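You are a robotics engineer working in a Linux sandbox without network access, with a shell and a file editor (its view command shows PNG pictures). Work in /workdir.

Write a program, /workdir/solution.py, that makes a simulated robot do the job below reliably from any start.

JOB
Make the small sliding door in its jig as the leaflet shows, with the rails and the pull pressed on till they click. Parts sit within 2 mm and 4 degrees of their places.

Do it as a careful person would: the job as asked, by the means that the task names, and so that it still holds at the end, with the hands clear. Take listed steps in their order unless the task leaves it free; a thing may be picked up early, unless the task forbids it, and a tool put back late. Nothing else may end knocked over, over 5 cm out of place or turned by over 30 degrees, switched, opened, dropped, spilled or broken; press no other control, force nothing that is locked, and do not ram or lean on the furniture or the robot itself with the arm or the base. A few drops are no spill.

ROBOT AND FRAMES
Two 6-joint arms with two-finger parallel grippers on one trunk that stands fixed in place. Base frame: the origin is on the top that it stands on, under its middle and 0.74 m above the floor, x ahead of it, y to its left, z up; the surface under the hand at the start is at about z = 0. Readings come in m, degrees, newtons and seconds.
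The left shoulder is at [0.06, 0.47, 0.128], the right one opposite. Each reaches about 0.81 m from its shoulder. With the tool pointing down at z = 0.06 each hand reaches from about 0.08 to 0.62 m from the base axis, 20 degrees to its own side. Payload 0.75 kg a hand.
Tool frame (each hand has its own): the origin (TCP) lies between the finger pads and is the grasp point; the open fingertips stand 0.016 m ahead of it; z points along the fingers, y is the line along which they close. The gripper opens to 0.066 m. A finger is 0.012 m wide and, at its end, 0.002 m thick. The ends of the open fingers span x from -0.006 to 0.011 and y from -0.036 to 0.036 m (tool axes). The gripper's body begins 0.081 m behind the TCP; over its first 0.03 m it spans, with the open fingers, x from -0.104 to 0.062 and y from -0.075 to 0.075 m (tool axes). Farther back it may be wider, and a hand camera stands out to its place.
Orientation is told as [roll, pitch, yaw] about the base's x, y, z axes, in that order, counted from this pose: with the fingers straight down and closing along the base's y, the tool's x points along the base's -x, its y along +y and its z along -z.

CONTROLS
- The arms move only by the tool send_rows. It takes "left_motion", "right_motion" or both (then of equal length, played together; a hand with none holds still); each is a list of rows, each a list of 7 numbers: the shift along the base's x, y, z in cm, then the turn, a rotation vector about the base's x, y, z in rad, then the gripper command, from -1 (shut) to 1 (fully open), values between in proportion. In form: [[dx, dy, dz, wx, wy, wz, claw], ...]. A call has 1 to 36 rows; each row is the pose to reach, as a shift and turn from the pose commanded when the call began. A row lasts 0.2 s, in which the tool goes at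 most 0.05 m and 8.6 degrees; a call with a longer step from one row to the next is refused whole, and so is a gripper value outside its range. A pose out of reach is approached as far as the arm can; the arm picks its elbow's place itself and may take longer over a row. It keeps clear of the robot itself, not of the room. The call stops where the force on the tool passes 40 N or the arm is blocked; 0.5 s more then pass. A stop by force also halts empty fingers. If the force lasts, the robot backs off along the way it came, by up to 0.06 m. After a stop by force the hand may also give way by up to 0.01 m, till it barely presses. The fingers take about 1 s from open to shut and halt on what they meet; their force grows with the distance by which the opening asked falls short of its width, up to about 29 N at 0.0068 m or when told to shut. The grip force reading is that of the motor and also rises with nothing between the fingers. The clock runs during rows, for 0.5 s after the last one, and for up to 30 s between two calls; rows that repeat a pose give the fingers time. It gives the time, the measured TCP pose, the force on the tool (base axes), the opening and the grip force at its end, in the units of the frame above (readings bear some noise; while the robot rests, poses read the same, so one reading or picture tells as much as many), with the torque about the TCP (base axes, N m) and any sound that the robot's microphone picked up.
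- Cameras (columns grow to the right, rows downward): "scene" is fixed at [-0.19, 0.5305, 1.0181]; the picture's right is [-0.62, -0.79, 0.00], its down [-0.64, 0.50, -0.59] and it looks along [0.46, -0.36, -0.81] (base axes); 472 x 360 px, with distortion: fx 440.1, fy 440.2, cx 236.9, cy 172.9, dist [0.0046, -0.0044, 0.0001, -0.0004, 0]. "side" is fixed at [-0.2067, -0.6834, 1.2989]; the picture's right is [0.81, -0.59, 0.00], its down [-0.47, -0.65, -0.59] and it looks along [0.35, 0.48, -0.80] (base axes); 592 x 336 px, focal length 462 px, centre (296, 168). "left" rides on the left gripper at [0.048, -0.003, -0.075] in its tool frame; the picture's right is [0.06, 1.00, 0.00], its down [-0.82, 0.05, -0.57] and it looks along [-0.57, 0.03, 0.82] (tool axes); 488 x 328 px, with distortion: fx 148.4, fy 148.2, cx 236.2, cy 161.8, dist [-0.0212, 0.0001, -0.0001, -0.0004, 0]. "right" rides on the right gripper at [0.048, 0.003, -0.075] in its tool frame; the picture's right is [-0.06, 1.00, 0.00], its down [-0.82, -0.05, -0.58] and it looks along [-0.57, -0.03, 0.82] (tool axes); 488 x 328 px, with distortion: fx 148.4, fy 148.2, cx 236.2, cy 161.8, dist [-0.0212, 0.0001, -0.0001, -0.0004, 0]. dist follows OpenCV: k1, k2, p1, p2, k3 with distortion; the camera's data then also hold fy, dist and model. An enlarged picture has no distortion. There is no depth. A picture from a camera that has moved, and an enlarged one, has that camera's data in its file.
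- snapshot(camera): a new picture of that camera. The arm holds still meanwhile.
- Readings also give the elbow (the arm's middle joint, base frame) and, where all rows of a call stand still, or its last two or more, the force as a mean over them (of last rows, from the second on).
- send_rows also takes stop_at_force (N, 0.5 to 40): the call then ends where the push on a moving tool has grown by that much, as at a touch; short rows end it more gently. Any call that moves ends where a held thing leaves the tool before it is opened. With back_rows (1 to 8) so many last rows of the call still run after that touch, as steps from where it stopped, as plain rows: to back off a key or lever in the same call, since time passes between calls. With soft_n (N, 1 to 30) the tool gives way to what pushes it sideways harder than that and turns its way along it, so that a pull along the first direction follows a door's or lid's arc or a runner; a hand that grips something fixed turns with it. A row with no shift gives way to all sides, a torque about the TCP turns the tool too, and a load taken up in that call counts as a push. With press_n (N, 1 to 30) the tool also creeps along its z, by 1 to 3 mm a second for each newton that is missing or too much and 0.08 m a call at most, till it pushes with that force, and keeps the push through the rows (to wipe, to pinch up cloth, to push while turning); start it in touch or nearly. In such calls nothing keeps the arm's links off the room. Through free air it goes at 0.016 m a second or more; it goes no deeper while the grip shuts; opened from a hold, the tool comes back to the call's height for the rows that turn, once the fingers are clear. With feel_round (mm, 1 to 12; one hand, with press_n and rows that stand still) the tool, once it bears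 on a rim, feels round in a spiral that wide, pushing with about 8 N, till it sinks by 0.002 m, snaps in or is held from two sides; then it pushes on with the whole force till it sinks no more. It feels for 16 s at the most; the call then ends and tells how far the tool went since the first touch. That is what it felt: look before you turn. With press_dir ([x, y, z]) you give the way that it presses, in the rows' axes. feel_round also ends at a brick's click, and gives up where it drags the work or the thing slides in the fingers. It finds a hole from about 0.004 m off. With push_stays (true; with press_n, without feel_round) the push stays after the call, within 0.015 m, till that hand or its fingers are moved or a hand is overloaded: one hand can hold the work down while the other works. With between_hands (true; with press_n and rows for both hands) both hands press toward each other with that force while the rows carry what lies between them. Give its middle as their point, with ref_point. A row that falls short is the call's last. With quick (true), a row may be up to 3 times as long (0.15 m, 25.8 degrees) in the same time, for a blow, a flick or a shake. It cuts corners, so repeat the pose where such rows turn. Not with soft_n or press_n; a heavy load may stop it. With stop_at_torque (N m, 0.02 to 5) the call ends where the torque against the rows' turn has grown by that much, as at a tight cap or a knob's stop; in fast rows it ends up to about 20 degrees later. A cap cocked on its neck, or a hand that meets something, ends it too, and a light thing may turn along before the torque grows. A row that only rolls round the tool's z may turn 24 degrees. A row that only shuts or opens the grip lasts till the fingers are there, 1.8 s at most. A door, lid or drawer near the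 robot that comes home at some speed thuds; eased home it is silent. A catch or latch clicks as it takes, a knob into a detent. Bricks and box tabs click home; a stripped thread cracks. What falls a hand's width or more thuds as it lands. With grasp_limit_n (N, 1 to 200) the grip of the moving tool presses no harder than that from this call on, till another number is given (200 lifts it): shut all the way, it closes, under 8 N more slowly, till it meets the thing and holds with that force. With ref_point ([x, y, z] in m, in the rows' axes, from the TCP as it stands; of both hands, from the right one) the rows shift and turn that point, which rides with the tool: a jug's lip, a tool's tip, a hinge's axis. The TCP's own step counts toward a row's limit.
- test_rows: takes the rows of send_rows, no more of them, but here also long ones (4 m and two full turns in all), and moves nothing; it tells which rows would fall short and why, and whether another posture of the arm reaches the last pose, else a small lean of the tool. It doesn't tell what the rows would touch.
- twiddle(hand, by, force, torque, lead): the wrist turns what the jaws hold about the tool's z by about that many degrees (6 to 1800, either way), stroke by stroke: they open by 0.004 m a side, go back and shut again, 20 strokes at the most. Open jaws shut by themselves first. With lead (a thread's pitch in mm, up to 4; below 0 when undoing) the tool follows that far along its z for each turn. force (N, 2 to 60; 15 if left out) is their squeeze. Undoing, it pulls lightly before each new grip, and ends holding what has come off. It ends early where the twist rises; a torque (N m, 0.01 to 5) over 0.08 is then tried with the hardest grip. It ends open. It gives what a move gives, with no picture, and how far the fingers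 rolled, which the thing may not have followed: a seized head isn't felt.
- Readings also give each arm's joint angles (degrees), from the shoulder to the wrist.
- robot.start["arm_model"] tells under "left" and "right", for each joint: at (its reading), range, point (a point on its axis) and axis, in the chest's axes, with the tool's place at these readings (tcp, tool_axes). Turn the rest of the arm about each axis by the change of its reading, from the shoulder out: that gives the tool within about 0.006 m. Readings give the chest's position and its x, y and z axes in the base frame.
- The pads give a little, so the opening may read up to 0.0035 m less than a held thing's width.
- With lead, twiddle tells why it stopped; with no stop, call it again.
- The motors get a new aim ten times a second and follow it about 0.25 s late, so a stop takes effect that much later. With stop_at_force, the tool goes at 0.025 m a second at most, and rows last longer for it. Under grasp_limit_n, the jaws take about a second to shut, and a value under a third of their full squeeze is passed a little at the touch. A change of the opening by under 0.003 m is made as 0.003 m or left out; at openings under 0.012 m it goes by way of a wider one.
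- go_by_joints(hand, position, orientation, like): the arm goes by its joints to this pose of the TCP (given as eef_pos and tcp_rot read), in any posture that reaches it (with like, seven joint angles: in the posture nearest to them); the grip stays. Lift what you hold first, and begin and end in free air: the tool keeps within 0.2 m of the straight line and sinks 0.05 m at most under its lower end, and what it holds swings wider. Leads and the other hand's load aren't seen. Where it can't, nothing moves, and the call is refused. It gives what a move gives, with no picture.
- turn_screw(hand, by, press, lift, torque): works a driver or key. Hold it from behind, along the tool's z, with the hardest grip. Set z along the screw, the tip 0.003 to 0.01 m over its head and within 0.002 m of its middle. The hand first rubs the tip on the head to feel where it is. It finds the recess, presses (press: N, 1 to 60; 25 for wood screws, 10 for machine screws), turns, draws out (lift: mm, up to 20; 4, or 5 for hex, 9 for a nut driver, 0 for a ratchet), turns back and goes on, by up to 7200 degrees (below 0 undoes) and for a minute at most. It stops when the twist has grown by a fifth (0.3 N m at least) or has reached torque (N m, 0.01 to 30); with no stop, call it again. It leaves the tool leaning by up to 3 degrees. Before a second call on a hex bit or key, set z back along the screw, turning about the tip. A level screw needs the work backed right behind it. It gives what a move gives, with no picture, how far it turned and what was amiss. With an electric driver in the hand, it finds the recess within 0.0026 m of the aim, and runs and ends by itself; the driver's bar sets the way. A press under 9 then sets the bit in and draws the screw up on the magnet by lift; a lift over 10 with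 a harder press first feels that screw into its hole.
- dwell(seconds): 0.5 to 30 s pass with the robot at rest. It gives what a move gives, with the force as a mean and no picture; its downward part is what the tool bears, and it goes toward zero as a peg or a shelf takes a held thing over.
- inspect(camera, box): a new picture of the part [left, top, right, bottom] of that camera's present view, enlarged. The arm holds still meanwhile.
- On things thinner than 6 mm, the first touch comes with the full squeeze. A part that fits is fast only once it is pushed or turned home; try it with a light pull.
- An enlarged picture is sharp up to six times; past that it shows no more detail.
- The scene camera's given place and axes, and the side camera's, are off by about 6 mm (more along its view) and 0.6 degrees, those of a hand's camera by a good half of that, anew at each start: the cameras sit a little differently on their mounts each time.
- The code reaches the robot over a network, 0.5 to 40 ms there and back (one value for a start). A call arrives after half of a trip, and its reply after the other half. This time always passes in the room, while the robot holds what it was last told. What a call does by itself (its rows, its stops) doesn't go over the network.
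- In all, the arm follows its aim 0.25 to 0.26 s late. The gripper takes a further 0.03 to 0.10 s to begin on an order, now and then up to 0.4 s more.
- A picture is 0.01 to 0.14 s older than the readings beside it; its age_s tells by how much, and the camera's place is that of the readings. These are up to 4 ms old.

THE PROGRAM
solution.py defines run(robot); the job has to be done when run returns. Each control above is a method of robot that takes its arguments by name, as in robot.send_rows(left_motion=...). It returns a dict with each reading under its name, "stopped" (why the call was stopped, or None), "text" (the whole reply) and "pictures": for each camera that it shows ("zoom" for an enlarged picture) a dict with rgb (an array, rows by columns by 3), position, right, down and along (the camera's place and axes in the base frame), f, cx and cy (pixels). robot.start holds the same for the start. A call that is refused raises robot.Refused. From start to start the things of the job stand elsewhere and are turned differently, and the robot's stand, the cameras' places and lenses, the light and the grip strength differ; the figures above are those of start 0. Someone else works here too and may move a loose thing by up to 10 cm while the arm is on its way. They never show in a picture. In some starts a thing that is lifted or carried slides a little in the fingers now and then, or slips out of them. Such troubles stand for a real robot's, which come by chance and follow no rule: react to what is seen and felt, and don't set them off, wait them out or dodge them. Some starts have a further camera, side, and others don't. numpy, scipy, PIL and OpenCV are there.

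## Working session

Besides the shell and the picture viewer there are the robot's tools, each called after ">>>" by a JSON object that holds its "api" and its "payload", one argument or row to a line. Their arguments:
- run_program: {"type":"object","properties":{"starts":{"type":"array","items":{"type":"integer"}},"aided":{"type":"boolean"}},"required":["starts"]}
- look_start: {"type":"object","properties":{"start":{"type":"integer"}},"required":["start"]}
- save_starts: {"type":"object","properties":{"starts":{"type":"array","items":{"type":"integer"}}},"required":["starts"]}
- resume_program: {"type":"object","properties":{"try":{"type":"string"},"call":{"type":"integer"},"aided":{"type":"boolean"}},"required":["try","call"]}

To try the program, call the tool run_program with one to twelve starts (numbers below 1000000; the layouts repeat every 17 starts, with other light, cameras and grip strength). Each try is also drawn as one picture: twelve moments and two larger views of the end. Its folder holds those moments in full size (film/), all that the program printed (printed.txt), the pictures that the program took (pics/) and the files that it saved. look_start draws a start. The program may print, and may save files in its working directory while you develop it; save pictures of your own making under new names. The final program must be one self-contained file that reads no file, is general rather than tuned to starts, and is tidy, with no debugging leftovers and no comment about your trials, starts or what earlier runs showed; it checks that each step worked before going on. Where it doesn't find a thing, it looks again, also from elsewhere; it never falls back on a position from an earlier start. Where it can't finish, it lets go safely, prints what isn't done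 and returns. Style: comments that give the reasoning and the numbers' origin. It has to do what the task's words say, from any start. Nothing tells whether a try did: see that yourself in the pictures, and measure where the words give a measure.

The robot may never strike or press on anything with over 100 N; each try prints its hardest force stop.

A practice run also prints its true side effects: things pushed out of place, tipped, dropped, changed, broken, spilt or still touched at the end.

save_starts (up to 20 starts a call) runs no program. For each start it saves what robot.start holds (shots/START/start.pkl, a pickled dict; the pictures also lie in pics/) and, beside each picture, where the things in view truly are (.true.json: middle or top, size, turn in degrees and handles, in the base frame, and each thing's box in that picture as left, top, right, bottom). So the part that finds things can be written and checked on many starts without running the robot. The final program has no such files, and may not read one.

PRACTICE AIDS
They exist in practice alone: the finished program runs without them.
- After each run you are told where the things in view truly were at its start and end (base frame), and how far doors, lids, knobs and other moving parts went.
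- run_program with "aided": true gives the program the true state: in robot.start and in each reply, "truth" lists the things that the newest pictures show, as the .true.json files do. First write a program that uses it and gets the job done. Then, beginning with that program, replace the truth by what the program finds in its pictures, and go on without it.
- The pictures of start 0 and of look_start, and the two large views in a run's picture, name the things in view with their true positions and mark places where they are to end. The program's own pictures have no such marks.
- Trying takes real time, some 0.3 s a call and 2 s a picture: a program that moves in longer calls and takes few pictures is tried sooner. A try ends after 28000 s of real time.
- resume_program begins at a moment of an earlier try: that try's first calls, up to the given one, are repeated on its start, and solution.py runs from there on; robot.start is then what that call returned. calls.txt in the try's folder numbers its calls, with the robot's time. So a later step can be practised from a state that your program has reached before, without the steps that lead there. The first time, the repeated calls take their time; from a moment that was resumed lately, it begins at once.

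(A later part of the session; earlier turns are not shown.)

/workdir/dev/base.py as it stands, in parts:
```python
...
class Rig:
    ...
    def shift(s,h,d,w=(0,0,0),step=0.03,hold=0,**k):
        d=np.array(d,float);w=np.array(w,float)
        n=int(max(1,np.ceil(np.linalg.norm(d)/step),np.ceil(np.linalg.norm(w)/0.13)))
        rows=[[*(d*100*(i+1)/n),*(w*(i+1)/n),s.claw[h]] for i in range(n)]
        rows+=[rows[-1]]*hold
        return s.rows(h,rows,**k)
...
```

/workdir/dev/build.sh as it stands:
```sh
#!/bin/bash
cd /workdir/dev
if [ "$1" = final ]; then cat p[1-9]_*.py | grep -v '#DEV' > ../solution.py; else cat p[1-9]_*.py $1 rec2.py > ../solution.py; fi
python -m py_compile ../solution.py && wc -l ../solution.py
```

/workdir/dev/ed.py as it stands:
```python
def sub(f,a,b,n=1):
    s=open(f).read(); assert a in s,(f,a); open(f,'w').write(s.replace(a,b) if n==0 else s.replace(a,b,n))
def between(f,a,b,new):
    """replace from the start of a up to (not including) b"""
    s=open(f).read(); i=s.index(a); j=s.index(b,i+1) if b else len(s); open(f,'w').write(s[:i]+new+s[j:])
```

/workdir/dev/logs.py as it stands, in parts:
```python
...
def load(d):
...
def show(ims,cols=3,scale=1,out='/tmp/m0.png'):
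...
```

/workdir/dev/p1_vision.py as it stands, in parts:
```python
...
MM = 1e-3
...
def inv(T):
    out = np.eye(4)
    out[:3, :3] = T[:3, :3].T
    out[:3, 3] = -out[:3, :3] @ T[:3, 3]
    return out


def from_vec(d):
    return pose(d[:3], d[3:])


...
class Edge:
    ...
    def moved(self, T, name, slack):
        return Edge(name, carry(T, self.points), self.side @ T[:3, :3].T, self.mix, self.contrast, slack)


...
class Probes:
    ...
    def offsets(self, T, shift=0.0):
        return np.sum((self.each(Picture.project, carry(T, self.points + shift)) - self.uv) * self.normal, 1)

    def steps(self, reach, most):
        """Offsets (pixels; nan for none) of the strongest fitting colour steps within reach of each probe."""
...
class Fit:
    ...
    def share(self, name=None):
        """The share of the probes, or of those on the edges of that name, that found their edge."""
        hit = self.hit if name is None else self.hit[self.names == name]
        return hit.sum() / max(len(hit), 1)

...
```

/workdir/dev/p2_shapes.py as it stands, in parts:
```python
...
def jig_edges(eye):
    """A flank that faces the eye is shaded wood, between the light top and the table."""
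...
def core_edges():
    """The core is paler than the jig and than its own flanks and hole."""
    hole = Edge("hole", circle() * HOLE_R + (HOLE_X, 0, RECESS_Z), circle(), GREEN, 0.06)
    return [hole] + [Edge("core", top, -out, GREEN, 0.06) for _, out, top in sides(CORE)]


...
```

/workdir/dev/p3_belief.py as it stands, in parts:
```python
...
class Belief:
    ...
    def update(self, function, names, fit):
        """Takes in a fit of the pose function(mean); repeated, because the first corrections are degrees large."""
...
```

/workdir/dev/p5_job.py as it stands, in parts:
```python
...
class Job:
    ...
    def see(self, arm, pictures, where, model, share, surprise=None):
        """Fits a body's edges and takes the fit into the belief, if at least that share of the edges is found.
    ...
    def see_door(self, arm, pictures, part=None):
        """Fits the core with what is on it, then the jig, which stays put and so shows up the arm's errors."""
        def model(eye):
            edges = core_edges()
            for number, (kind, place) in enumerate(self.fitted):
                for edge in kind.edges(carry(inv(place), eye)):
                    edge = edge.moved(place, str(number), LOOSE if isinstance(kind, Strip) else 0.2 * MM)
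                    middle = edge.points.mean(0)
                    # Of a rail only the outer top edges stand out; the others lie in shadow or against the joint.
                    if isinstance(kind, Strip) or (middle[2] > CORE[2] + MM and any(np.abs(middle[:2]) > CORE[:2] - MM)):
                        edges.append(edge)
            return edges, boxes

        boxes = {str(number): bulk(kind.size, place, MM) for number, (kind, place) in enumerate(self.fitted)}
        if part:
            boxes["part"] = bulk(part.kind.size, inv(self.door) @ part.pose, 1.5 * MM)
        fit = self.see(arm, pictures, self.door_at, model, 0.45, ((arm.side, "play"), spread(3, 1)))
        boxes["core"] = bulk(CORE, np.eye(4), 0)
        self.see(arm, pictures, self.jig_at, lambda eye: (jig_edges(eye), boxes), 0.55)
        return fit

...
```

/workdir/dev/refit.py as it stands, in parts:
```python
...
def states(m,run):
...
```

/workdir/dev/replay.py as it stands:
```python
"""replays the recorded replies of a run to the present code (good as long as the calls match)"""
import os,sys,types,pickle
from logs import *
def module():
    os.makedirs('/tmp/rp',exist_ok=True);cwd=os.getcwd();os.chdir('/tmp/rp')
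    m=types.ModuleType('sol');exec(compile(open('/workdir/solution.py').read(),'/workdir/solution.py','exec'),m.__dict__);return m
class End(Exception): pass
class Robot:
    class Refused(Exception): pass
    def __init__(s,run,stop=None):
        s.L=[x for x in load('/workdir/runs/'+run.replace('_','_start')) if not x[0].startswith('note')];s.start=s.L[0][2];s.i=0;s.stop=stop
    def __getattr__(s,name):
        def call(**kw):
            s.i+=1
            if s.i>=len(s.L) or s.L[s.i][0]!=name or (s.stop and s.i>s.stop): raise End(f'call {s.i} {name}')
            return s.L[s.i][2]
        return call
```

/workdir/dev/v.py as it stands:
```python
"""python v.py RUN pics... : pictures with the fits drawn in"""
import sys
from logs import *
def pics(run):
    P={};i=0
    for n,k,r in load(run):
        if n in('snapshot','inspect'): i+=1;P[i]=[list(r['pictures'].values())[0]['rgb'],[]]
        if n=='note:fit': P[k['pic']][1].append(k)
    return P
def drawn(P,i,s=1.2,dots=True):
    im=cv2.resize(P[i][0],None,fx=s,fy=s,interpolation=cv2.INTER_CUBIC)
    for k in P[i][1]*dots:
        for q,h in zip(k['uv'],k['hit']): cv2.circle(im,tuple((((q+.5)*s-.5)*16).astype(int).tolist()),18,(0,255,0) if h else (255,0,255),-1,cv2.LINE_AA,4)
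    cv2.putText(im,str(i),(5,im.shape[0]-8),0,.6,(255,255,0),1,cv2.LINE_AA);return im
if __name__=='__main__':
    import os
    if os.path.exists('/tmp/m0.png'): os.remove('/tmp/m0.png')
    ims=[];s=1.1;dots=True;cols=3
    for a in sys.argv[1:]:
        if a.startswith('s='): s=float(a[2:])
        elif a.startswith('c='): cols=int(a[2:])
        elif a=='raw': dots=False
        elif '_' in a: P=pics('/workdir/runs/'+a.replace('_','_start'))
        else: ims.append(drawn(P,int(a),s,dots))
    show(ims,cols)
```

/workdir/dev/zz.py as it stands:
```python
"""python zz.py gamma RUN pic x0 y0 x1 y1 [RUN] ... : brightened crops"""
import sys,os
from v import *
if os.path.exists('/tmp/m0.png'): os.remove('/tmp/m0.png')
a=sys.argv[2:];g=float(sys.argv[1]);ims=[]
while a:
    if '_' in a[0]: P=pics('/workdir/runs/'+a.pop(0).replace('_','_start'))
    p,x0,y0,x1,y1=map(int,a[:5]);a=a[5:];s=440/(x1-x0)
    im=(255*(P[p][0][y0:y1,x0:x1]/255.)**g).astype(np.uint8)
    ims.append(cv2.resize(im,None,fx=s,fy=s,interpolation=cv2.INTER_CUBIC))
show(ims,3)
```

View /tmp/m0.png

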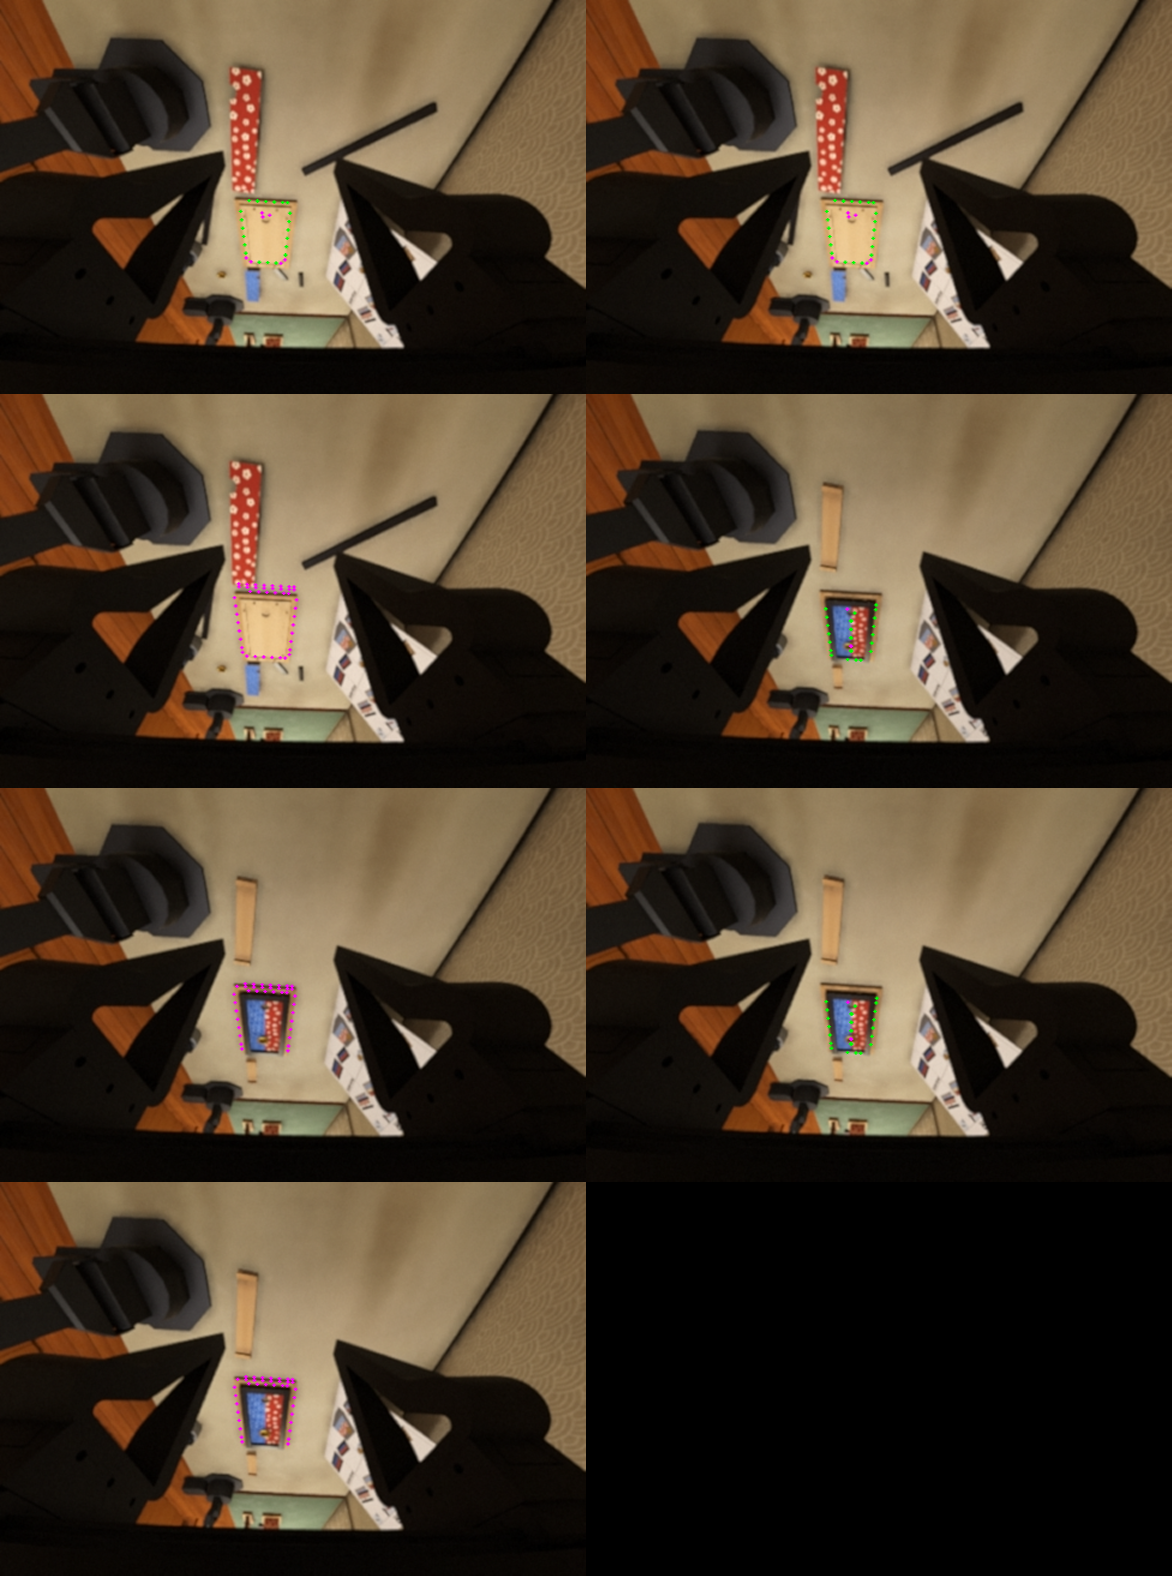

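```bash
cd /workdir/dev; python - <<'E'
from ed import *
f='p5_job.py'
sub(f,'''        """Fits the core with what is on it, then the jig, which stays put and so shows up the arm's errors."""
        def model(eye):
            edges = core_edges()
''','''        """Fits the door with its jig, so that their edges aren't mixed up; the jig alone then shows the core's shift."""
        def model(eye):
            jig = inv(from_vec(self.belief.mean["core"]))
            edges = core_edges() + [edge.moved(jig, "jig", 0.8 * MM) for edge in jig_edges(eye)]
''')
sub(f,'''        self.see(arm, pictures, self.jig_at, lambda eye: (jig_edges(eye), boxes), 0.55)
''','''        if fit:
            self.see(arm, pictures, self.jig_at, lambda eye: (jig_edges(eye), boxes), 0.6)
''')
E
bash build.sh; export OMP_NUM_THREADS=1; (python refit.py door 014_7 014_12) 2>&1 | cut -c1-150 & (JIG=1 python refit.py door 014_7 014_12 | cut -c1-150 > /tmp/j.txt); wait; cat /tmp/j.txt
```

```text
1560 ../solution.py
door0 51 median 0.95 p10 0.84 0.74:014_12:p32 0.78:014_12:p11 0.78:014_12:p37 0.81:014_12:p36
door1 19 median 0.95 p10 0.90 0.84:014_7:p106 0.88:014_7:p103 0.9:014_7:p100 0.93:014_7:p81
door2 22 median 0.84 p10 0.80 0.77:014_7:p142 0.77:014_7:p176 0.8:014_7:p124 0.8:014_7:p127
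door3 34 median 0.88 p10 0.82 0.68:014_7:p200 0.74:014_7:p203 0.76:014_7:p197 0.82:014_12:p173
door4 5 median 0.90 p10 0.84 0.81:014_7:p221 0.89:014_12:p265 0.9:014_7:p224 0.93:014_12:p268
door5 12 median 0.90 p10 0.76 0.72:014_7:p251 0.75:014_7:p248 0.85:014_12:p292 0.87:014_12:p286
door6 101 median 0.91 p10 0.81 0.66:014_7:p420 0.71:014_7:p423 0.73:014_7:p342 0.73:014_7:p460
door0 51 median 0.98 p10 0.87 0.72:014_12:p32 0.79:014_12:p37 0.86:014_12:p31 0.86:014_12:p33
door1 19 median 1.00 p10 0.99 0.96:014_12:p103 0.97:014_12:p106 0.99:014_12:p109 0.99:014_7:p81
door2 22 median 0.94 p10 0.84 0.71:014_7:p142 0.73:014_7:p179 0.84:014_7:p133 0.84:014_7:p176
door3 34 median 0.89 p10 0.76 0.48:014_12:p173 0.72:014_12:p204 0.75:014_7:p203 0.76:014_12:p179
door4 5 median 0.98 p10 0.94 0.93:014_7:p227 0.95:014_7:p224 0.98:014_12:p268 1.0:014_12:p265
door5 12 median 1.00 p10 0.66 0.63:014_7:p248 0.63:014_7:p251 0.93:014_7:p278 0.95:014_7:p275
door6 101 median 0.97 p10 0.81 0.67:014_7:p342 0.74:014_7:p379 0.76:014_12:p366 0.76:014_7:p444
```

>>> {"api": "run_program", "payload": {
  "starts": [35,37,38,39,40,42],
  "aided": true
}}

```text
start 35: the program ran to its end; ended at 898 s after 593 calls; force stops 0; side effects: none; picture: runs/015_start35/film.png
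truly, at the start (base frame, m): red blossom strip middle [0.114, 0.226, 0.018], turned -88.0 degrees; blue wave strip middle [0.291, -0.388, 0.018], turned -78.0 degrees; long black rail middle [0.264, 0.304, 0.006], turned -86.0 degrees; short black rail middle [0.039, -0.248, 0.006], turned 104.0 degrees; long black rail middle [0.348, 0.337, 0.006], turned 91.0 degrees; short black rail middle [0.169, -0.264, 0.006], turned 89.0 degrees; brass pull middle [0.071, -0.337, 0.007], turned 95.0 degrees; sliding door core middle [0.231, -0.08, 0.015], turned -90.0 degrees; door leaflet middle [0.535, -0.062, 0.133], turned -83.0 degrees; strip rest middle [0.114, 0.226, 0.008], turned -89.0 degrees
truly, at the end (base frame, m): red blossom strip middle [0.114, 0.226, 0.018], turned -88.0 degrees; blue wave strip middle [0.202, -0.08, 0.016], turned -90.0 degrees; long black rail middle [0.264, 0.304, 0.006], turned -86.0 degrees; short black rail middle [0.039, -0.248, 0.006], turned 104.0 degrees; long black rail middle [0.348, 0.337, 0.006], turned 91.0 degrees; short black rail middle [0.169, -0.264, 0.006], turned 89.0 degrees; brass pull middle [0.071, -0.337, 0.007], turned 95.0 degrees; strip rest middle [0.291, -0.388, 0.008], turned -76.0 degrees; strip rest middle [0.114, 0.226, 0.008], turned -89.0 degrees
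Setback: no blue strip was found within reach.
Setback: no blue strip was found within reach.
Setback: no blue strip was found within reach.
Setback: no blue strip was found within reach.
Setback: no blue strip was found within reach.
Setback: no blue strip was found within reach.
Setback: no red strip was found within reach.
Setback: no red strip was found within reach.
Setback: no blue strip was found within reach.
Setback: no blue strip was found within reach.
Setback: no blue strip was found within reach.
Setback: no blue strip was found within reach.
Setback: no blue strip was found within reach.
Setback: no blue strip was found within reach.
Setback: no blue strip was found within reach.
Setback: no blue strip was found within reach.
Not done: blue strip, red strip, long rail, long rail, short rail, short rail, pull.

start 37: the program ran to its end; ended at 617 s after 526 calls; force stops 0; side effects: none; picture: runs/015_start37/film.png
truly, at the start (base frame, m): red blossom strip middle [0.098, 0.188, 0.018], turned -108.0 degrees; blue wave strip middle [0.228, -0.374, 0.018], turned -74.0 degrees; long black rail middle [0.442, 0.304, 0.006], turned 93.0 degrees; short black rail middle [0.431, -0.005, 0.006], turned 21.0 degrees; long black rail middle [0.288, 0.341, 0.006], turned 115.0 degrees; short black rail middle [0.389, -0.361, 0.006], turned -166.0 degrees; brass pull middle [0.363, -0.484, 0.007], turned 69.0 degrees; sliding door core middle [0.281, -0.03, 0.015], turned -90.0 degrees; door leaflet middle [0.59, 0.013, 0.133], turned -91.0 degrees; strip rest middle [0.098, 0.188, 0.008], turned -109.0 degrees; strip rest middle [0.228, -0.374, 0.008], turned -72.0 degrees
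truly, at the end (base frame, m): red blossom strip middle [0.309, -0.03, 0.016], turned -90.0 degrees; blue wave strip middle [0.252, -0.03, 0.016], turned -90.0 degrees; long black rail middle [0.442, 0.304, 0.006], turned 93.0 degrees; short black rail middle [0.431, -0.005, 0.006], turned 21.0 degrees; long black rail middle [0.288, 0.341, 0.006], turned 115.0 degrees; short black rail middle [0.389, -0.361, 0.006], turned -166.0 degrees; brass pull middle [0.363, -0.484, 0.007], turned 69.0 degrees; strip rest middle [0.228, -0.374, 0.008], turned -72.0 degrees; strip rest middle [0.098, 0.188, 0.008], turned -109.0 degrees
Setback: the red strip isn't where it was expected.
Setback: no red strip was found within reach.
Setback: no red strip was found within reach.
Setback: no red strip was found within reach.
Setback: no red strip was found within reach.
Setback: no red strip was found within reach.
Setback: no red strip was found within reach.
Setback: no red strip was found within reach.
Not done: blue strip, red strip, long rail, long rail, short rail, short rail, pull.

start 38: the program ran to its end; ended at 1906 s after 2006 calls; force stops 0; side effects: none; picture: runs/015_start38/film.png
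truly, at the start (base frame, m): red blossom strip middle [0.245, 0.454, 0.018], turned -91.0 degrees; blue wave strip middle [0.177, -0.295, 0.018], turned -71.0 degrees; long black rail middle [0.35, 0.445, 0.006], turned -74.0 degrees; short black rail middle [0.317, -0.205, 0.006], turned -166.0 degrees; long black rail middle [0.131, 0.106, 0.006], turned 83.0 degrees; short black rail middle [0.419, -0.235, 0.006], turned 36.0 degrees; brass pull middle [0.355, -0.384, 0.007], turned 107.0 degrees; strip rest middle [0.177, -0.295, 0.008], turned -70.0 degrees; strip rest middle [0.245, 0.454, 0.008], turned -92.0 degrees; sliding door core middle [0.281, 0.07, 0.015], turned -90.0 degrees
truly, at the end (base frame, m): red blossom strip middle [0.311, 0.069, 0.016], turned -90.0 degrees; blue wave strip middle [0.253, 0.069, 0.016], turned -90.0 degrees; long black rail middle [0.344, 0.069, 0.024], turned -90.0 degrees; short black rail middle [0.282, 0.209, 0.024], turned -90.0 degrees; long black rail middle [0.22, 0.069, 0.024], turned 90.0 degrees; short black rail middle [0.282, -0.071, 0.024], turned 90.0 degrees; brass pull middle [0.275, 0.084, 0.025], turned 171.0 degrees; strip rest middle [0.245, 0.454, 0.008], turned -92.0 degrees; strip rest middle [0.177, -0.295, 0.008], turned -70.0 degrees
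Setback: the long rail doesn't stay where it is put.
Setback: the fingers missed the long rail.
Setback: the pull slipped out of the fingers.
Setback: the pull won't go down into its place.
Setback: no pull was found within reach.
Setback: the pull slipped out of the fingers.
Setback: the pull isn't where it was expected.
Setback: the fingers missed the pull.
Setback: the pull has moved.
Setback: the pull isn't where it was expected.
Not done: pull.

start 39: the program ran to its end; ended at 410 s after 244 calls; force stops 0; side effects: none; picture: runs/015_start39/film.png
truly, at the start (base frame, m): red blossom strip middle [0.084, 0.168, 0.018], turned -90.0 degrees; blue wave strip middle [0.215, -0.417, 0.018], turned -89.0 degrees; long black rail middle [0.181, 0.288, 0.006], turned -105.0 degrees; short black rail middle [0.341, -0.399, 0.006], turned 145.0 degrees; long black rail middle [0.389, 0.249, 0.006], turned -101.0 degrees; short black rail middle [0.087, -0.201, 0.006], turned -44.0 degrees; brass pull middle [0.437, -0.449, 0.007], turned 81.0 degrees; sliding door core middle [0.281, -0.08, 0.015], turned -90.0 degrees; door leaflet middle [0.553, -0.165, 0.133], turned -86.0 degrees; strip rest middle [0.084, 0.168, 0.008], turned -92.0 degrees; strip rest middle [0.215, -0.417, 0.008], turned -88.0 degrees
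truly, at the end (base frame, m): red blossom strip middle [0.084, 0.168, 0.018], turned -90.0 degrees; blue wave strip middle [0.215, -0.417, 0.018], turned -89.0 degrees; long black rail middle [0.181, 0.288, 0.006], turned -105.0 degrees; short black rail middle [0.341, -0.399, 0.006], turned 145.0 degrees; long black rail middle [0.389, 0.249, 0.006], turned -101.0 degrees; short black rail middle [0.087, -0.201, 0.006], turned -44.0 degrees; brass pull middle [0.437, -0.449, 0.007], turned 81.0 degrees; strip rest middle [0.215, -0.417, 0.008], turned -88.0 degrees; door leaflet middle [0.553, -0.165, 0.133], turned -86.0 degrees
Setback: no blue strip was found within reach.
Setback: no blue strip was found within reach.
Setback: no blue strip was found within reach.
Setback: no blue strip was found within reach.
Setback: no blue strip was found within reach.
Setback: no blue strip was found within reach.
Setback: no blue strip was found within reach.
Setback: no blue strip was found within reach.
Not done: blue strip, red strip, long rail, long rail, short rail, short rail, pull.

start 40: the program ran to its end; ended at 631 s after 773 calls; force stops 0; side effects: none; picture: runs/015_start40/film.png
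truly, at the start (base frame, m): red blossom strip middle [0.107, 0.244, 0.018], turned -117.0 degrees; blue wave strip middle [0.228, -0.307, 0.018], turned -94.0 degrees; long black rail middle [0.289, 0.369, 0.006], turned -94.0 degrees; short black rail middle [0.381, -0.177, 0.006], turned -100.0 degrees; long black rail middle [0.365, 0.363, 0.006], turned -80.0 degrees; short black rail middle [0.393, -0.279, 0.006], turned -164.0 degrees; brass pull middle [0.091, -0.1, 0.007], turned 177.0 degrees; strip rest middle [0.228, -0.307, 0.008], turned -92.0 degrees; strip rest middle [0.107, 0.244, 0.008], turned -118.0 degrees
truly, at the end (base frame, m): red blossom strip middle [0.309, 0.02, 0.016], turned -90.0 degrees; blue wave strip middle [0.252, 0.02, 0.016], turned -90.0 degrees; long black rail middle [0.219, 0.02, 0.024], turned -90.0 degrees; short black rail middle [0.281, -0.12, 0.024], turned -90.0 degrees; long black rail middle [0.343, 0.02, 0.024], turned -90.0 degrees; short black rail middle [0.28, 0.16, 0.024], turned -90.0 degrees; brass pull middle [0.28, 0.115, 0.015], turned -152.0 degrees; strip rest middle [0.228, -0.307, 0.008], turned -92.0 degrees; strip rest middle [0.107, 0.244, 0.008], turned -118.0 degrees
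The door is assembled.

start 42: the program ran to its end; ended at 702 s after 831 calls; force stops 0; side effects: none; picture: runs/015_start42/film.png
truly, at the start (base frame, m): red blossom strip middle [0.135, 0.221, 0.018], turned -86.0 degrees; blue wave strip middle [0.221, -0.365, 0.018], turned -91.0 degrees; long black rail middle [0.283, 0.365, 0.006], turned -92.0 degrees; short black rail middle [0.141, -0.22, 0.006], turned -3.0 degrees; long black rail middle [0.407, 0.308, 0.006], turned -93.0 degrees; short black rail middle [0.34, -0.367, 0.006], turned -124.0 degrees; brass pull middle [0.321, -0.462, 0.007], turned -39.0 degrees; sliding door core middle [0.281, -0.03, 0.015], turned -90.0 degrees; door leaflet middle [0.58, 0.014, 0.133], turned -99.0 degrees; strip rest middle [0.221, -0.365, 0.008], turned -90.0 degrees
truly, at the end (base frame, m): red blossom strip middle [0.308, -0.029, 0.016], turned -90.0 degrees; blue wave strip middle [0.251, -0.029, 0.016], turned -90.0 degrees; long black rail middle [0.218, -0.029, 0.024], turned -90.0 degrees; short black rail middle [0.28, 0.111, 0.024], turned 90.0 degrees; long black rail middle [0.342, -0.029, 0.024], turned -90.0 degrees; short black rail middle [0.28, -0.169, 0.024], turned -90.0 degrees; brass pull middle [0.28, 0.066, 0.015], turned -69.0 degrees; strip rest middle [0.221, -0.365, 0.008], turned -90.0 degrees; strip rest middle [0.135, 0.221, 0.008], turned -87.0 degrees
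The door is assembled.
```

```bash
cd /workdir; for s in 39 35; do echo == $s; K='seen|what=where|TROUBLE|notch' N=12 W=220 ./L 015_$s xxx; done; echo == 37; grep -B6 -A8 -m1 TROUBLE runs/015_start37/log.txt | cut -c1-220; grep -E 'seen|what=where' runs/015_start37/log.txt | tail -4 | cut -c1-220
```

```text
== 39
c26 p14 seen kind=blue strip at=[99.6 210.0 -420.0 93.0]/[29.6 489.0 -255.0 102.0]
c26 p14 TROUBLE why=no blue strip was found within reach
c56 p24 seen kind=blue strip at=[99.6 210.0 -420.0 93.0]/[28.8 492.0 -255.0 99.0]
c56 p24 TROUBLE why=no blue strip was found within reach
c86 p34 seen kind=blue strip at=[99.7 210.0 -420.0 93.0]/[28.4 492.0 -255.0 99.0]
c86 p34 TROUBLE why=no blue strip was found within reach
c117 p44 seen kind=blue strip at=[99.7 210.0 -420.0 93.0]/[27.8 492.0 -255.0 99.0]
c117 p44 TROUBLE why=no blue strip was found within reach
c148 p54 seen kind=blue strip at=[99.8 210.0 -420.0 93.0]/[27.6 489.0 -255.0 102.0]
c148 p54 TROUBLE why=no blue strip was found within reach
c179 p64 seen kind=blue strip at=[99.7 210.0 -420.0 93.0]/[27.3 492.0 -255.0 99.0]
c179 p64 TROUBLE why=no blue strip was found within reach
== 35
c26 p14 seen kind=blue strip at=[99.6 297.0 -384.0 105.0]/[35.4 618.0 -141.0 66.0]
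c26 p14 TROUBLE why=no blue strip was found within reach
c56 p24 seen kind=blue strip at=[99.6 297.0 -384.0 105.0]
c56 p24 TROUBLE why=no blue strip was found within reach
c86 p34 seen kind=blue strip at=[99.7 297.0 -384.0 105.0]
c86 p34 TROUBLE why=no blue strip was found within reach
c116 p44 seen kind=blue strip at=[99.7 297.0 -387.0 105.0]
c116 p44 TROUBLE why=no blue strip was found within reach
c146 p54 seen kind=blue strip at=[99.8 297.0 -387.0 105.0]
c146 p54 TROUBLE why=no blue strip was found within reach
c177 p64 seen kind=blue strip at=[99.8 297.0 -387.0 105.0]
c177 p64 TROUBLE why=no blue strip was found within reach
== 37
c222 p60 t198 fit what=door_at good=True share=0.9877/0.9877 d=[0.1 0.0 -0.1 -0.0 -0.0 0.1] found={0:87/89 core:173/176 jig:140/140}
c222 p60 t198 fit what=jig_at good=True share=1/1 d=[-0.3 0.0 -0.1 0.0 0.0 0.1] found={jig:143/143}
c222 p60 t198 fit what=where good=True share=0.641/0.641 d=[0.6 -0.3 -1.9 -2.0 0.4 -0.2] found={end:13/25 notch:5/11 side:57/81}
c226 p63 t200 fit what=door_at good=True share=0.9896/0.9896 d=[-0.3 -0.5 0.7 -0.1 -0.2 -0.0] found={0:78/78 core:138/142 jig:165/165}
c226 p63 t200 fit what=jig_at good=True share=1/1 d=[0.0 -0.1 -0.1 0.0 0.0 0.0] found={jig:165/165}
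c226 p63 t200 fit what=where good=False share=0.4915/0.4915 d=[-0.0 0.3 1.0 1.6 -0.1 0.1] found={end:18/26 notch:5/11 side:35/81}
c226 p63 t200 TROUBLE why=the red strip isn't where it was expected T=red:309,-30,16,-90,0
c231 p64 t211 fit what=door_at good=True share=0.9793/0.9793 d=[-0.1 -0.4 0.0 0.0 0.1 0.1] found={core:56/56 hole:3/5 jig:83/84}
c231 p64 t211 fit what=jig_at good=True share=1/1 d=[-0.0 0.4 0.0 -0.0 -0.0 0.0] found={jig:84/84}
c233 p65 t215 fit what=door_at good=False share=0.8672/0.9739 d=[0.9 0.4 -1.4 0.0 -0.5 -0.0] found={core:48/49 hole:2/3 jig:62/63}
c233 p65 t215 fit what=jig_at good=True share=0.9846/0.9846 d=[-0.5 -0.4 0.6 -0.1 -0.1 -0.0] found={jig:64/65}
c235 p66 t218 fit what=door_at good=True share=0.9231/0.9231 d=[1.3 0.6 -0.8 -0.0 0.1 0.0] found={core:21/24 hole:1/2 jig:38/39}
c235 p66 t218 fit what=jig_at good=True share=0.9487/0.9487 d=[-0.1 -0.1 -0.5 -0.0 0.1 0.0] found={jig:37/39}
c237 p67 t223 fit what=door_at good=True share=0.9367/0.9367 d=[-0.4 -0.3 0.4 0.0 0.0 -0.1] found={core:29/31 hole:2/5 jig:43/43}
c237 p67 t223 fit what=jig_at good=True share=1/1 d=[-0.3 0.3 0.2 0.1 -0.0 0.0] found={jig:43/43}
c514 p223 t598 fit what=where good=True share=0.9145/0.9145 d=[0.1 -0.1 -0.5 -0.3 0.1 0.0] found={end:25/25 notch:9/11 side:73/81}
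c518 p226 t600 fit what=where good=True share=0.9741/0.9741 d=[-0.1 0.1 0.2 0.3 -0.1 -0.0] found={end:26/26 notch:10/11 side:77/79}
c518 p226 t600 seen kind=red strip at=[86.2 318.0 -24.0 90.0]
c523 p229 t610 fit what=where good=True share=0.552/0.552 d=[-4.5 8.3 -5.0 -0.2 0.2 0.9] found={end:7/25 notch:3/10 side:59/90}
```

```bash
cd /workdir; for s in 39 35 37 38 40 42; do grep leaflet runs/015_start$s/log.txt | cut -c1-130 | head -2; done; cd dev; python v.py 015_37 58 61 62 227 228 s=0.9; python - <<'E'
import numpy as np,cv2,glob
from logs import show
ims=[]
for s in (39,35):
    c=np.load(sorted(glob.glob(f'/workdir/runs/015_start{s}/map*.npy'),key=lambda f:int(f.split('map')[1][:-4]))[0]).astype(float)
    ims.append((np.moveaxis(c,0,-1)*150).clip(0,255).astype(np.uint8)[::-1])
    ims.append((np.clip((c[2]/(c[0]+.01)-1.08)/.12,0,1)*255).astype(np.uint8)[::-1])
show(ims,4,1.3,'/tmp/m1.png')
E
```

```text
c26 p14 t40 leaflet at=[243.0 627.0 0.0 0.0 0.0 -90.0] door=[278.6 -79.5 0.0 0.0 0.0 89.9]
c56 p24 t92 leaflet at=[246.0 627.0 0.0 0.0 0.0 -90.0] door=[278.8 -79.5 0.0 0.0 0.0 89.8]
c26 p14 t39 leaflet at=[240.0 606.0 0.0 0.0 0.0 -90.0] door=[233.2 -78.0 0.0 0.0 0.0 90.4]
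c56 p24 t90 leaflet at=[237.0 606.0 0.0 0.0 0.0 -90.0] door=[233.6 -78.1 0.0 0.0 0.0 90.4]
c26 p14 t39 leaflet at=[492.0 21.0 0.0 0.0 0.0 0.0] door=[282.4 -27.2 0.0 0.0 0.0 91.0]
c250 p73 t245 leaflet at=[489.0 18.0 0.0 0.0 0.0 0.0] door=[281.5 -27.3 0.0 0.0 0.0 90.9]
c26 p14 t41 leaflet at=[462.0 75.0 0.0 0.0 0.0 -6.0] door=[271.4 73.2 0.0 0.0 0.0 90.7]
c715 p148 t584 leaflet at=[462.0 75.0 0.0 0.0 0.0 -6.0] door=[272.1 73.5 0.0 0.0 0.0 90.9]
c26 p14 t40 leaflet at=[465.0 72.0 0.0 0.0 0.0 9.0] door=[286.1 21.5 0.0 0.0 0.0 90.6]
c26 p14 t40 leaflet at=[480.0 30.0 0.0 0.0 0.0 -9.0] door=[279.8 -30.6 0.0 0.0 0.0 90.3]
```

View /tmp/m0.png

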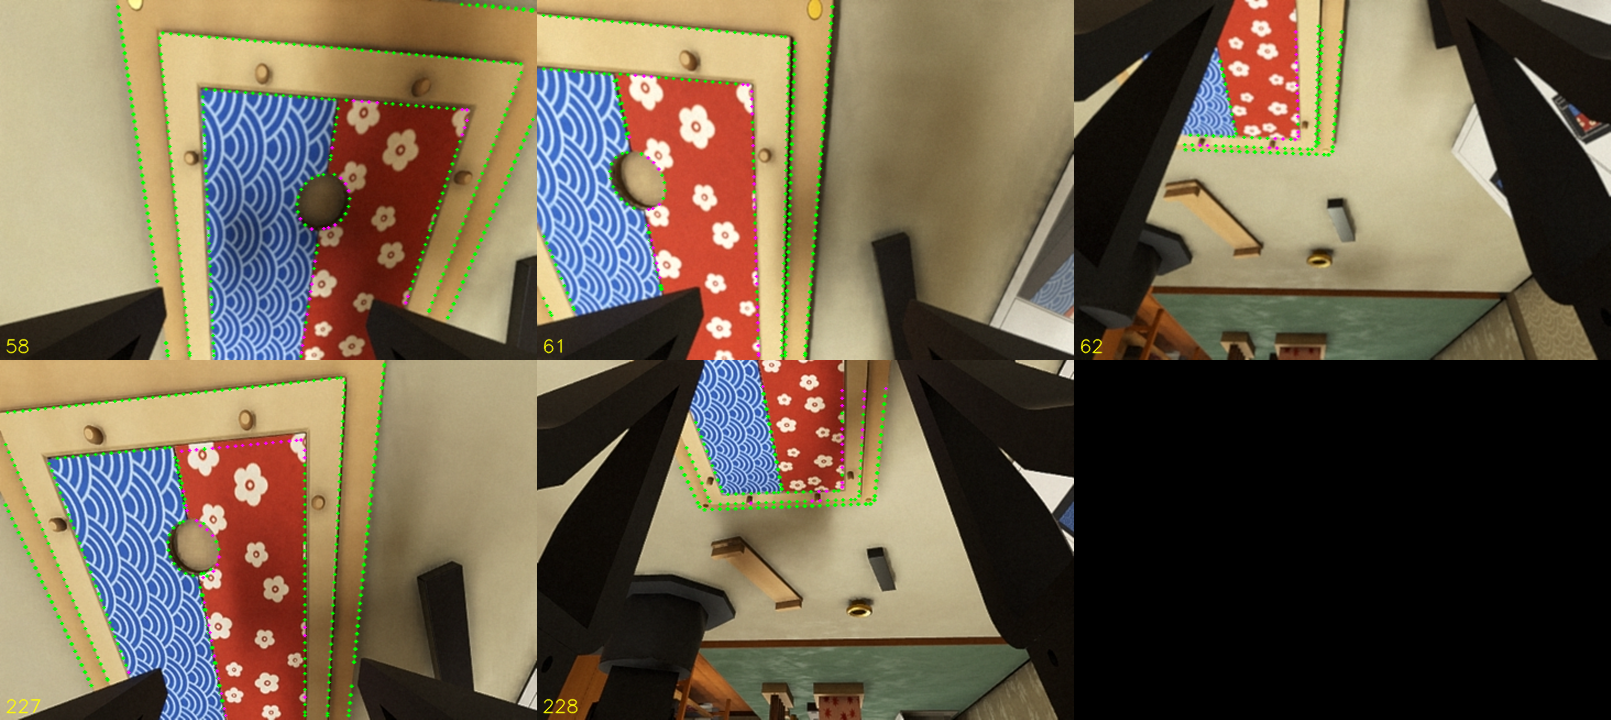

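View /tmp/m1.png

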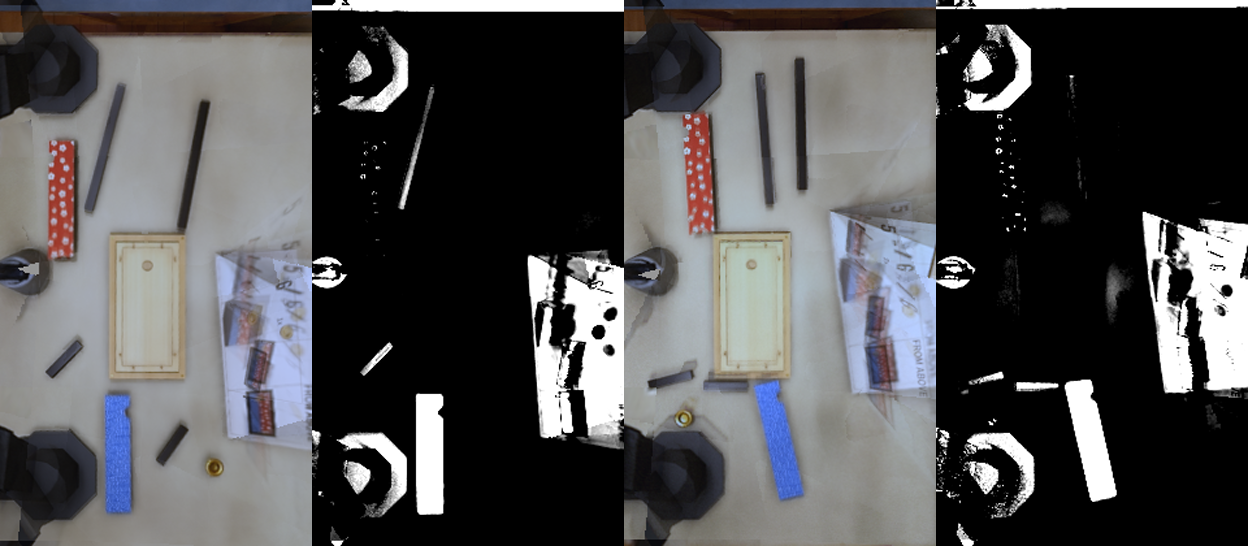

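```bash
cd /workdir/dev; cat > res.py <<'E'
import sys
from refit import *
m=module();got={};m.note=lambda name,fit=None,**kw:got.update(fit=fit,**kw)
for label,k,j,arm,part,pics in states(m,sys.argv[1]):
    if k['pic'] in map(int,sys.argv[2].split(',')) and label.startswith(sys.argv[3]):
        getattr(j,k['name'])(arm,pics(),part);f=got['fit'];p=f.probes
        pl,st=p.steps(np.full(p.count,4.),1);r=pl[:,0]-p.offsets(f.T)
        print(k['pic'],label,round(f.share(),2))
        for s in np.unique(p.stretch):
            i=p.stretch==s;print('  ',p.names[i][0],s%3,np.round(p.points[i].mean(0)*1000),' '.join('.' if np.isnan(v) else '%.1f'%v for v in r[i])[:150])
E
OMP_NUM_THREADS=1 python res.py 015_37 60,63 red; python zz.py 0.8 015_37 61 170 170 230 230 61 80 220 140 280 58 370 150 430 210
```

```text
60 red 0.64
   end 1 [-135.0   -3.0    4.0] . 0.0 2.0 3.5 0.1 -0.9 -1.7 -1.2
   end 0 [135.0  -1.0   4.0] . . -0.2 -0.0 0.0 -0.1 0.2 -0.0 0.2 0.1 0.0 0.0 . . . . -0.1
   side 0 [ 92.0 -28.0   4.0] 2.4 3.1 -0.0 -0.1 -0.1 -0.1 -0.2 -0.1 0.5 0.5 0.9 0.8 0.9 0.1 -0.1 0.2 0.0 0.2 0.3 -0.2 0.2 0.3 -0.0 . . .
   side 1 [-74.0 -28.0   4.0] . 0.7 . 3.5 -0.6 -0.7 -0.8 . -0.7 0.9 2.4 -0.3 -0.7 -0.6
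   notch 0 [94.0 20.0  4.0] . 3.3 . 0.9 0.5 0.3 0.1 . 4.2 . 0.4
   side 0 [40.0 28.0  4.0] -0.5 -1.2 -1.3 -1.1 -1.5 0.2 -1.2 0.2 -1.6 -2.2 -2.3 -1.5 0.2 -1.1 0.1 0.2
   side 1 [-61.0  28.0   4.0] -0.2 -0.7 0.6 -1.0 -0.3 -0.1 0.1 -0.9 -0.3 -0.7 -0.1 -0.4 -1.1 -0.7 -1.4 -1.2 0.3
   side 0 [122.0  28.0   4.0] 0.1 0.1 -1.5 -0.2 -0.1 -0.3 -0.2 -0.3
63 red 0.49
   end 1 [-135.0   -3.0    4.0] . -0.1 2.4 . 0.6 -0.1 -0.5 -0.1
   end 0 [135.0  -1.0   4.0] . . -0.2 0.0 -0.1 -0.1 -0.1 -0.0 0.1 0.0 0.1 0.0 -0.1 . . . 0.4 0.3
   side 0 [ 72.0 -28.0   4.0] -1.6 -1.4 . -0.0 -1.2 -1.4 -1.8 -2.0 -0.2 -1.0 2.1 3.0 -1.4 -1.5 -1.3 -0.1 -1.2 -1.4 -0.6 -0.0 1.3 1.2 0.4 -1.5 -1.6 0.2 0.2 0.4 -1.4 -1.3 0.3 0.2 -1.
   side 1 [-67.0 -28.0   4.0] . . -0.5 . -1.8 -1.8 -1.9 . -1.8 1.3 1.2 -1.9 -1.9 -1.5 -1.5
   notch 0 [95.0 20.0  4.0] . 3.1 . -0.0 -0.1 -0.0 0.0 . . . 0.7
   side 0 [57.0 28.0  4.0] 0.4 0.4 -1.8 -2.0 -2.1 -1.4 -1.9 -1.8 -2.4 -1.4
   side 1 [-85.0  28.0   4.0] 0.0 -0.3 0.4 -0.7 -0.3 -0.8 0.2 -0.5 -0.8 -0.7 0.4
   side 0 [122.0  28.0   4.0] -1.7 0.1 -0.0 -2.2 -0.0 -0.1 -3.0 -3.1 -2.6
```

View /tmp/m0.png

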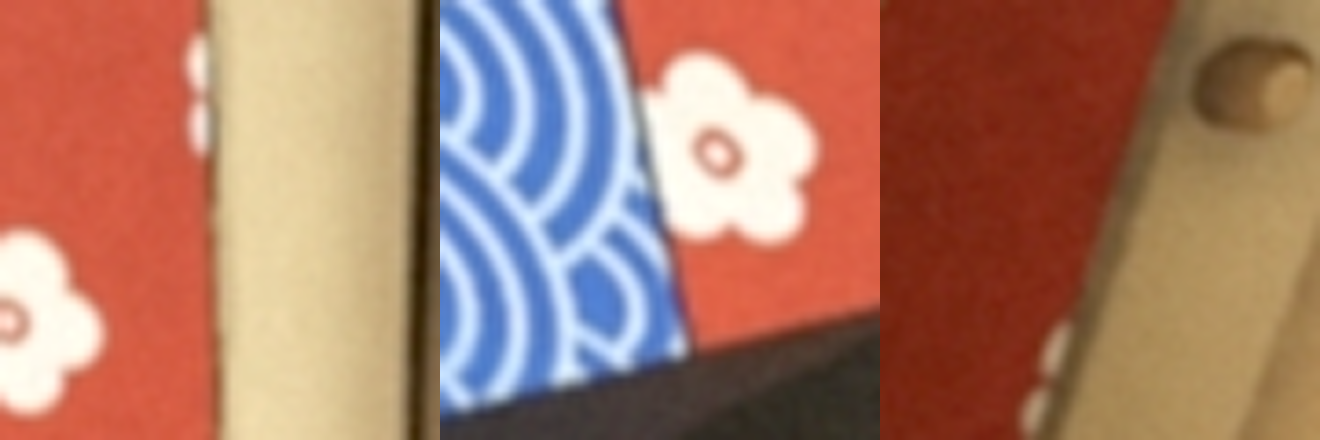

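```bash
cd /workdir/dev && ls && wc -l p*.py rec2.py && cat build.sh && cat ../L
```

```text
arm0.py
arm1.py
base.py
build.sh
chain0.py
door0.py
door1.py
doorhist.py
ed.py
exp.py
f1.py
f2.py
fine.py
fing.py
fing2.py
fing3.py
geo0.py
heldhist.py
j1.py
j2.py
jt.py
lay.py
logs.py
old
one.py
p1_vision.py
p2_shapes.py
p3_belief.py
p4_arm.py
p5_job.py
pegs.py
plot.py
rec.py
rec2.py
refit.py
replay.py
res.py
stiff.py
v.py
v1.py
v2.py
z.py
zchk.py
zz.py
  280 p1_vision.py
  233 p2_shapes.py
  164 p3_belief.py
  277 p4_arm.py
  542 p5_job.py
   13 pegs.py
   12 plot.py
   64 rec2.py
 1585 total
#!/bin/bash
cd /workdir/dev
if [ "$1" = final ]; then cat p[1-9]_*.py | grep -v '#DEV' > ../solution.py; else cat p[1-9]_*.py $1 rec2.py > ../solution.py; fi
python -m py_compile ../solution.py && wc -l ../solution.py
#!/bin/bash
# L run [pattern-to-drop]; N=max lines, W=width, K=keep pattern
grep -Ev "${2:- steer | fit .*good=True| seen | test | sink | align | held }" /workdir/runs/${1/_/_start}/log.txt | grep -v 'TEXT text=stops so far: [0-9]*, the hardest at [0-9]* N$' | grep -E "${K:-.}" | sed 's/ t[0-9]* / /' | cut -c1-${W:-170} | head -${N:-45}
```

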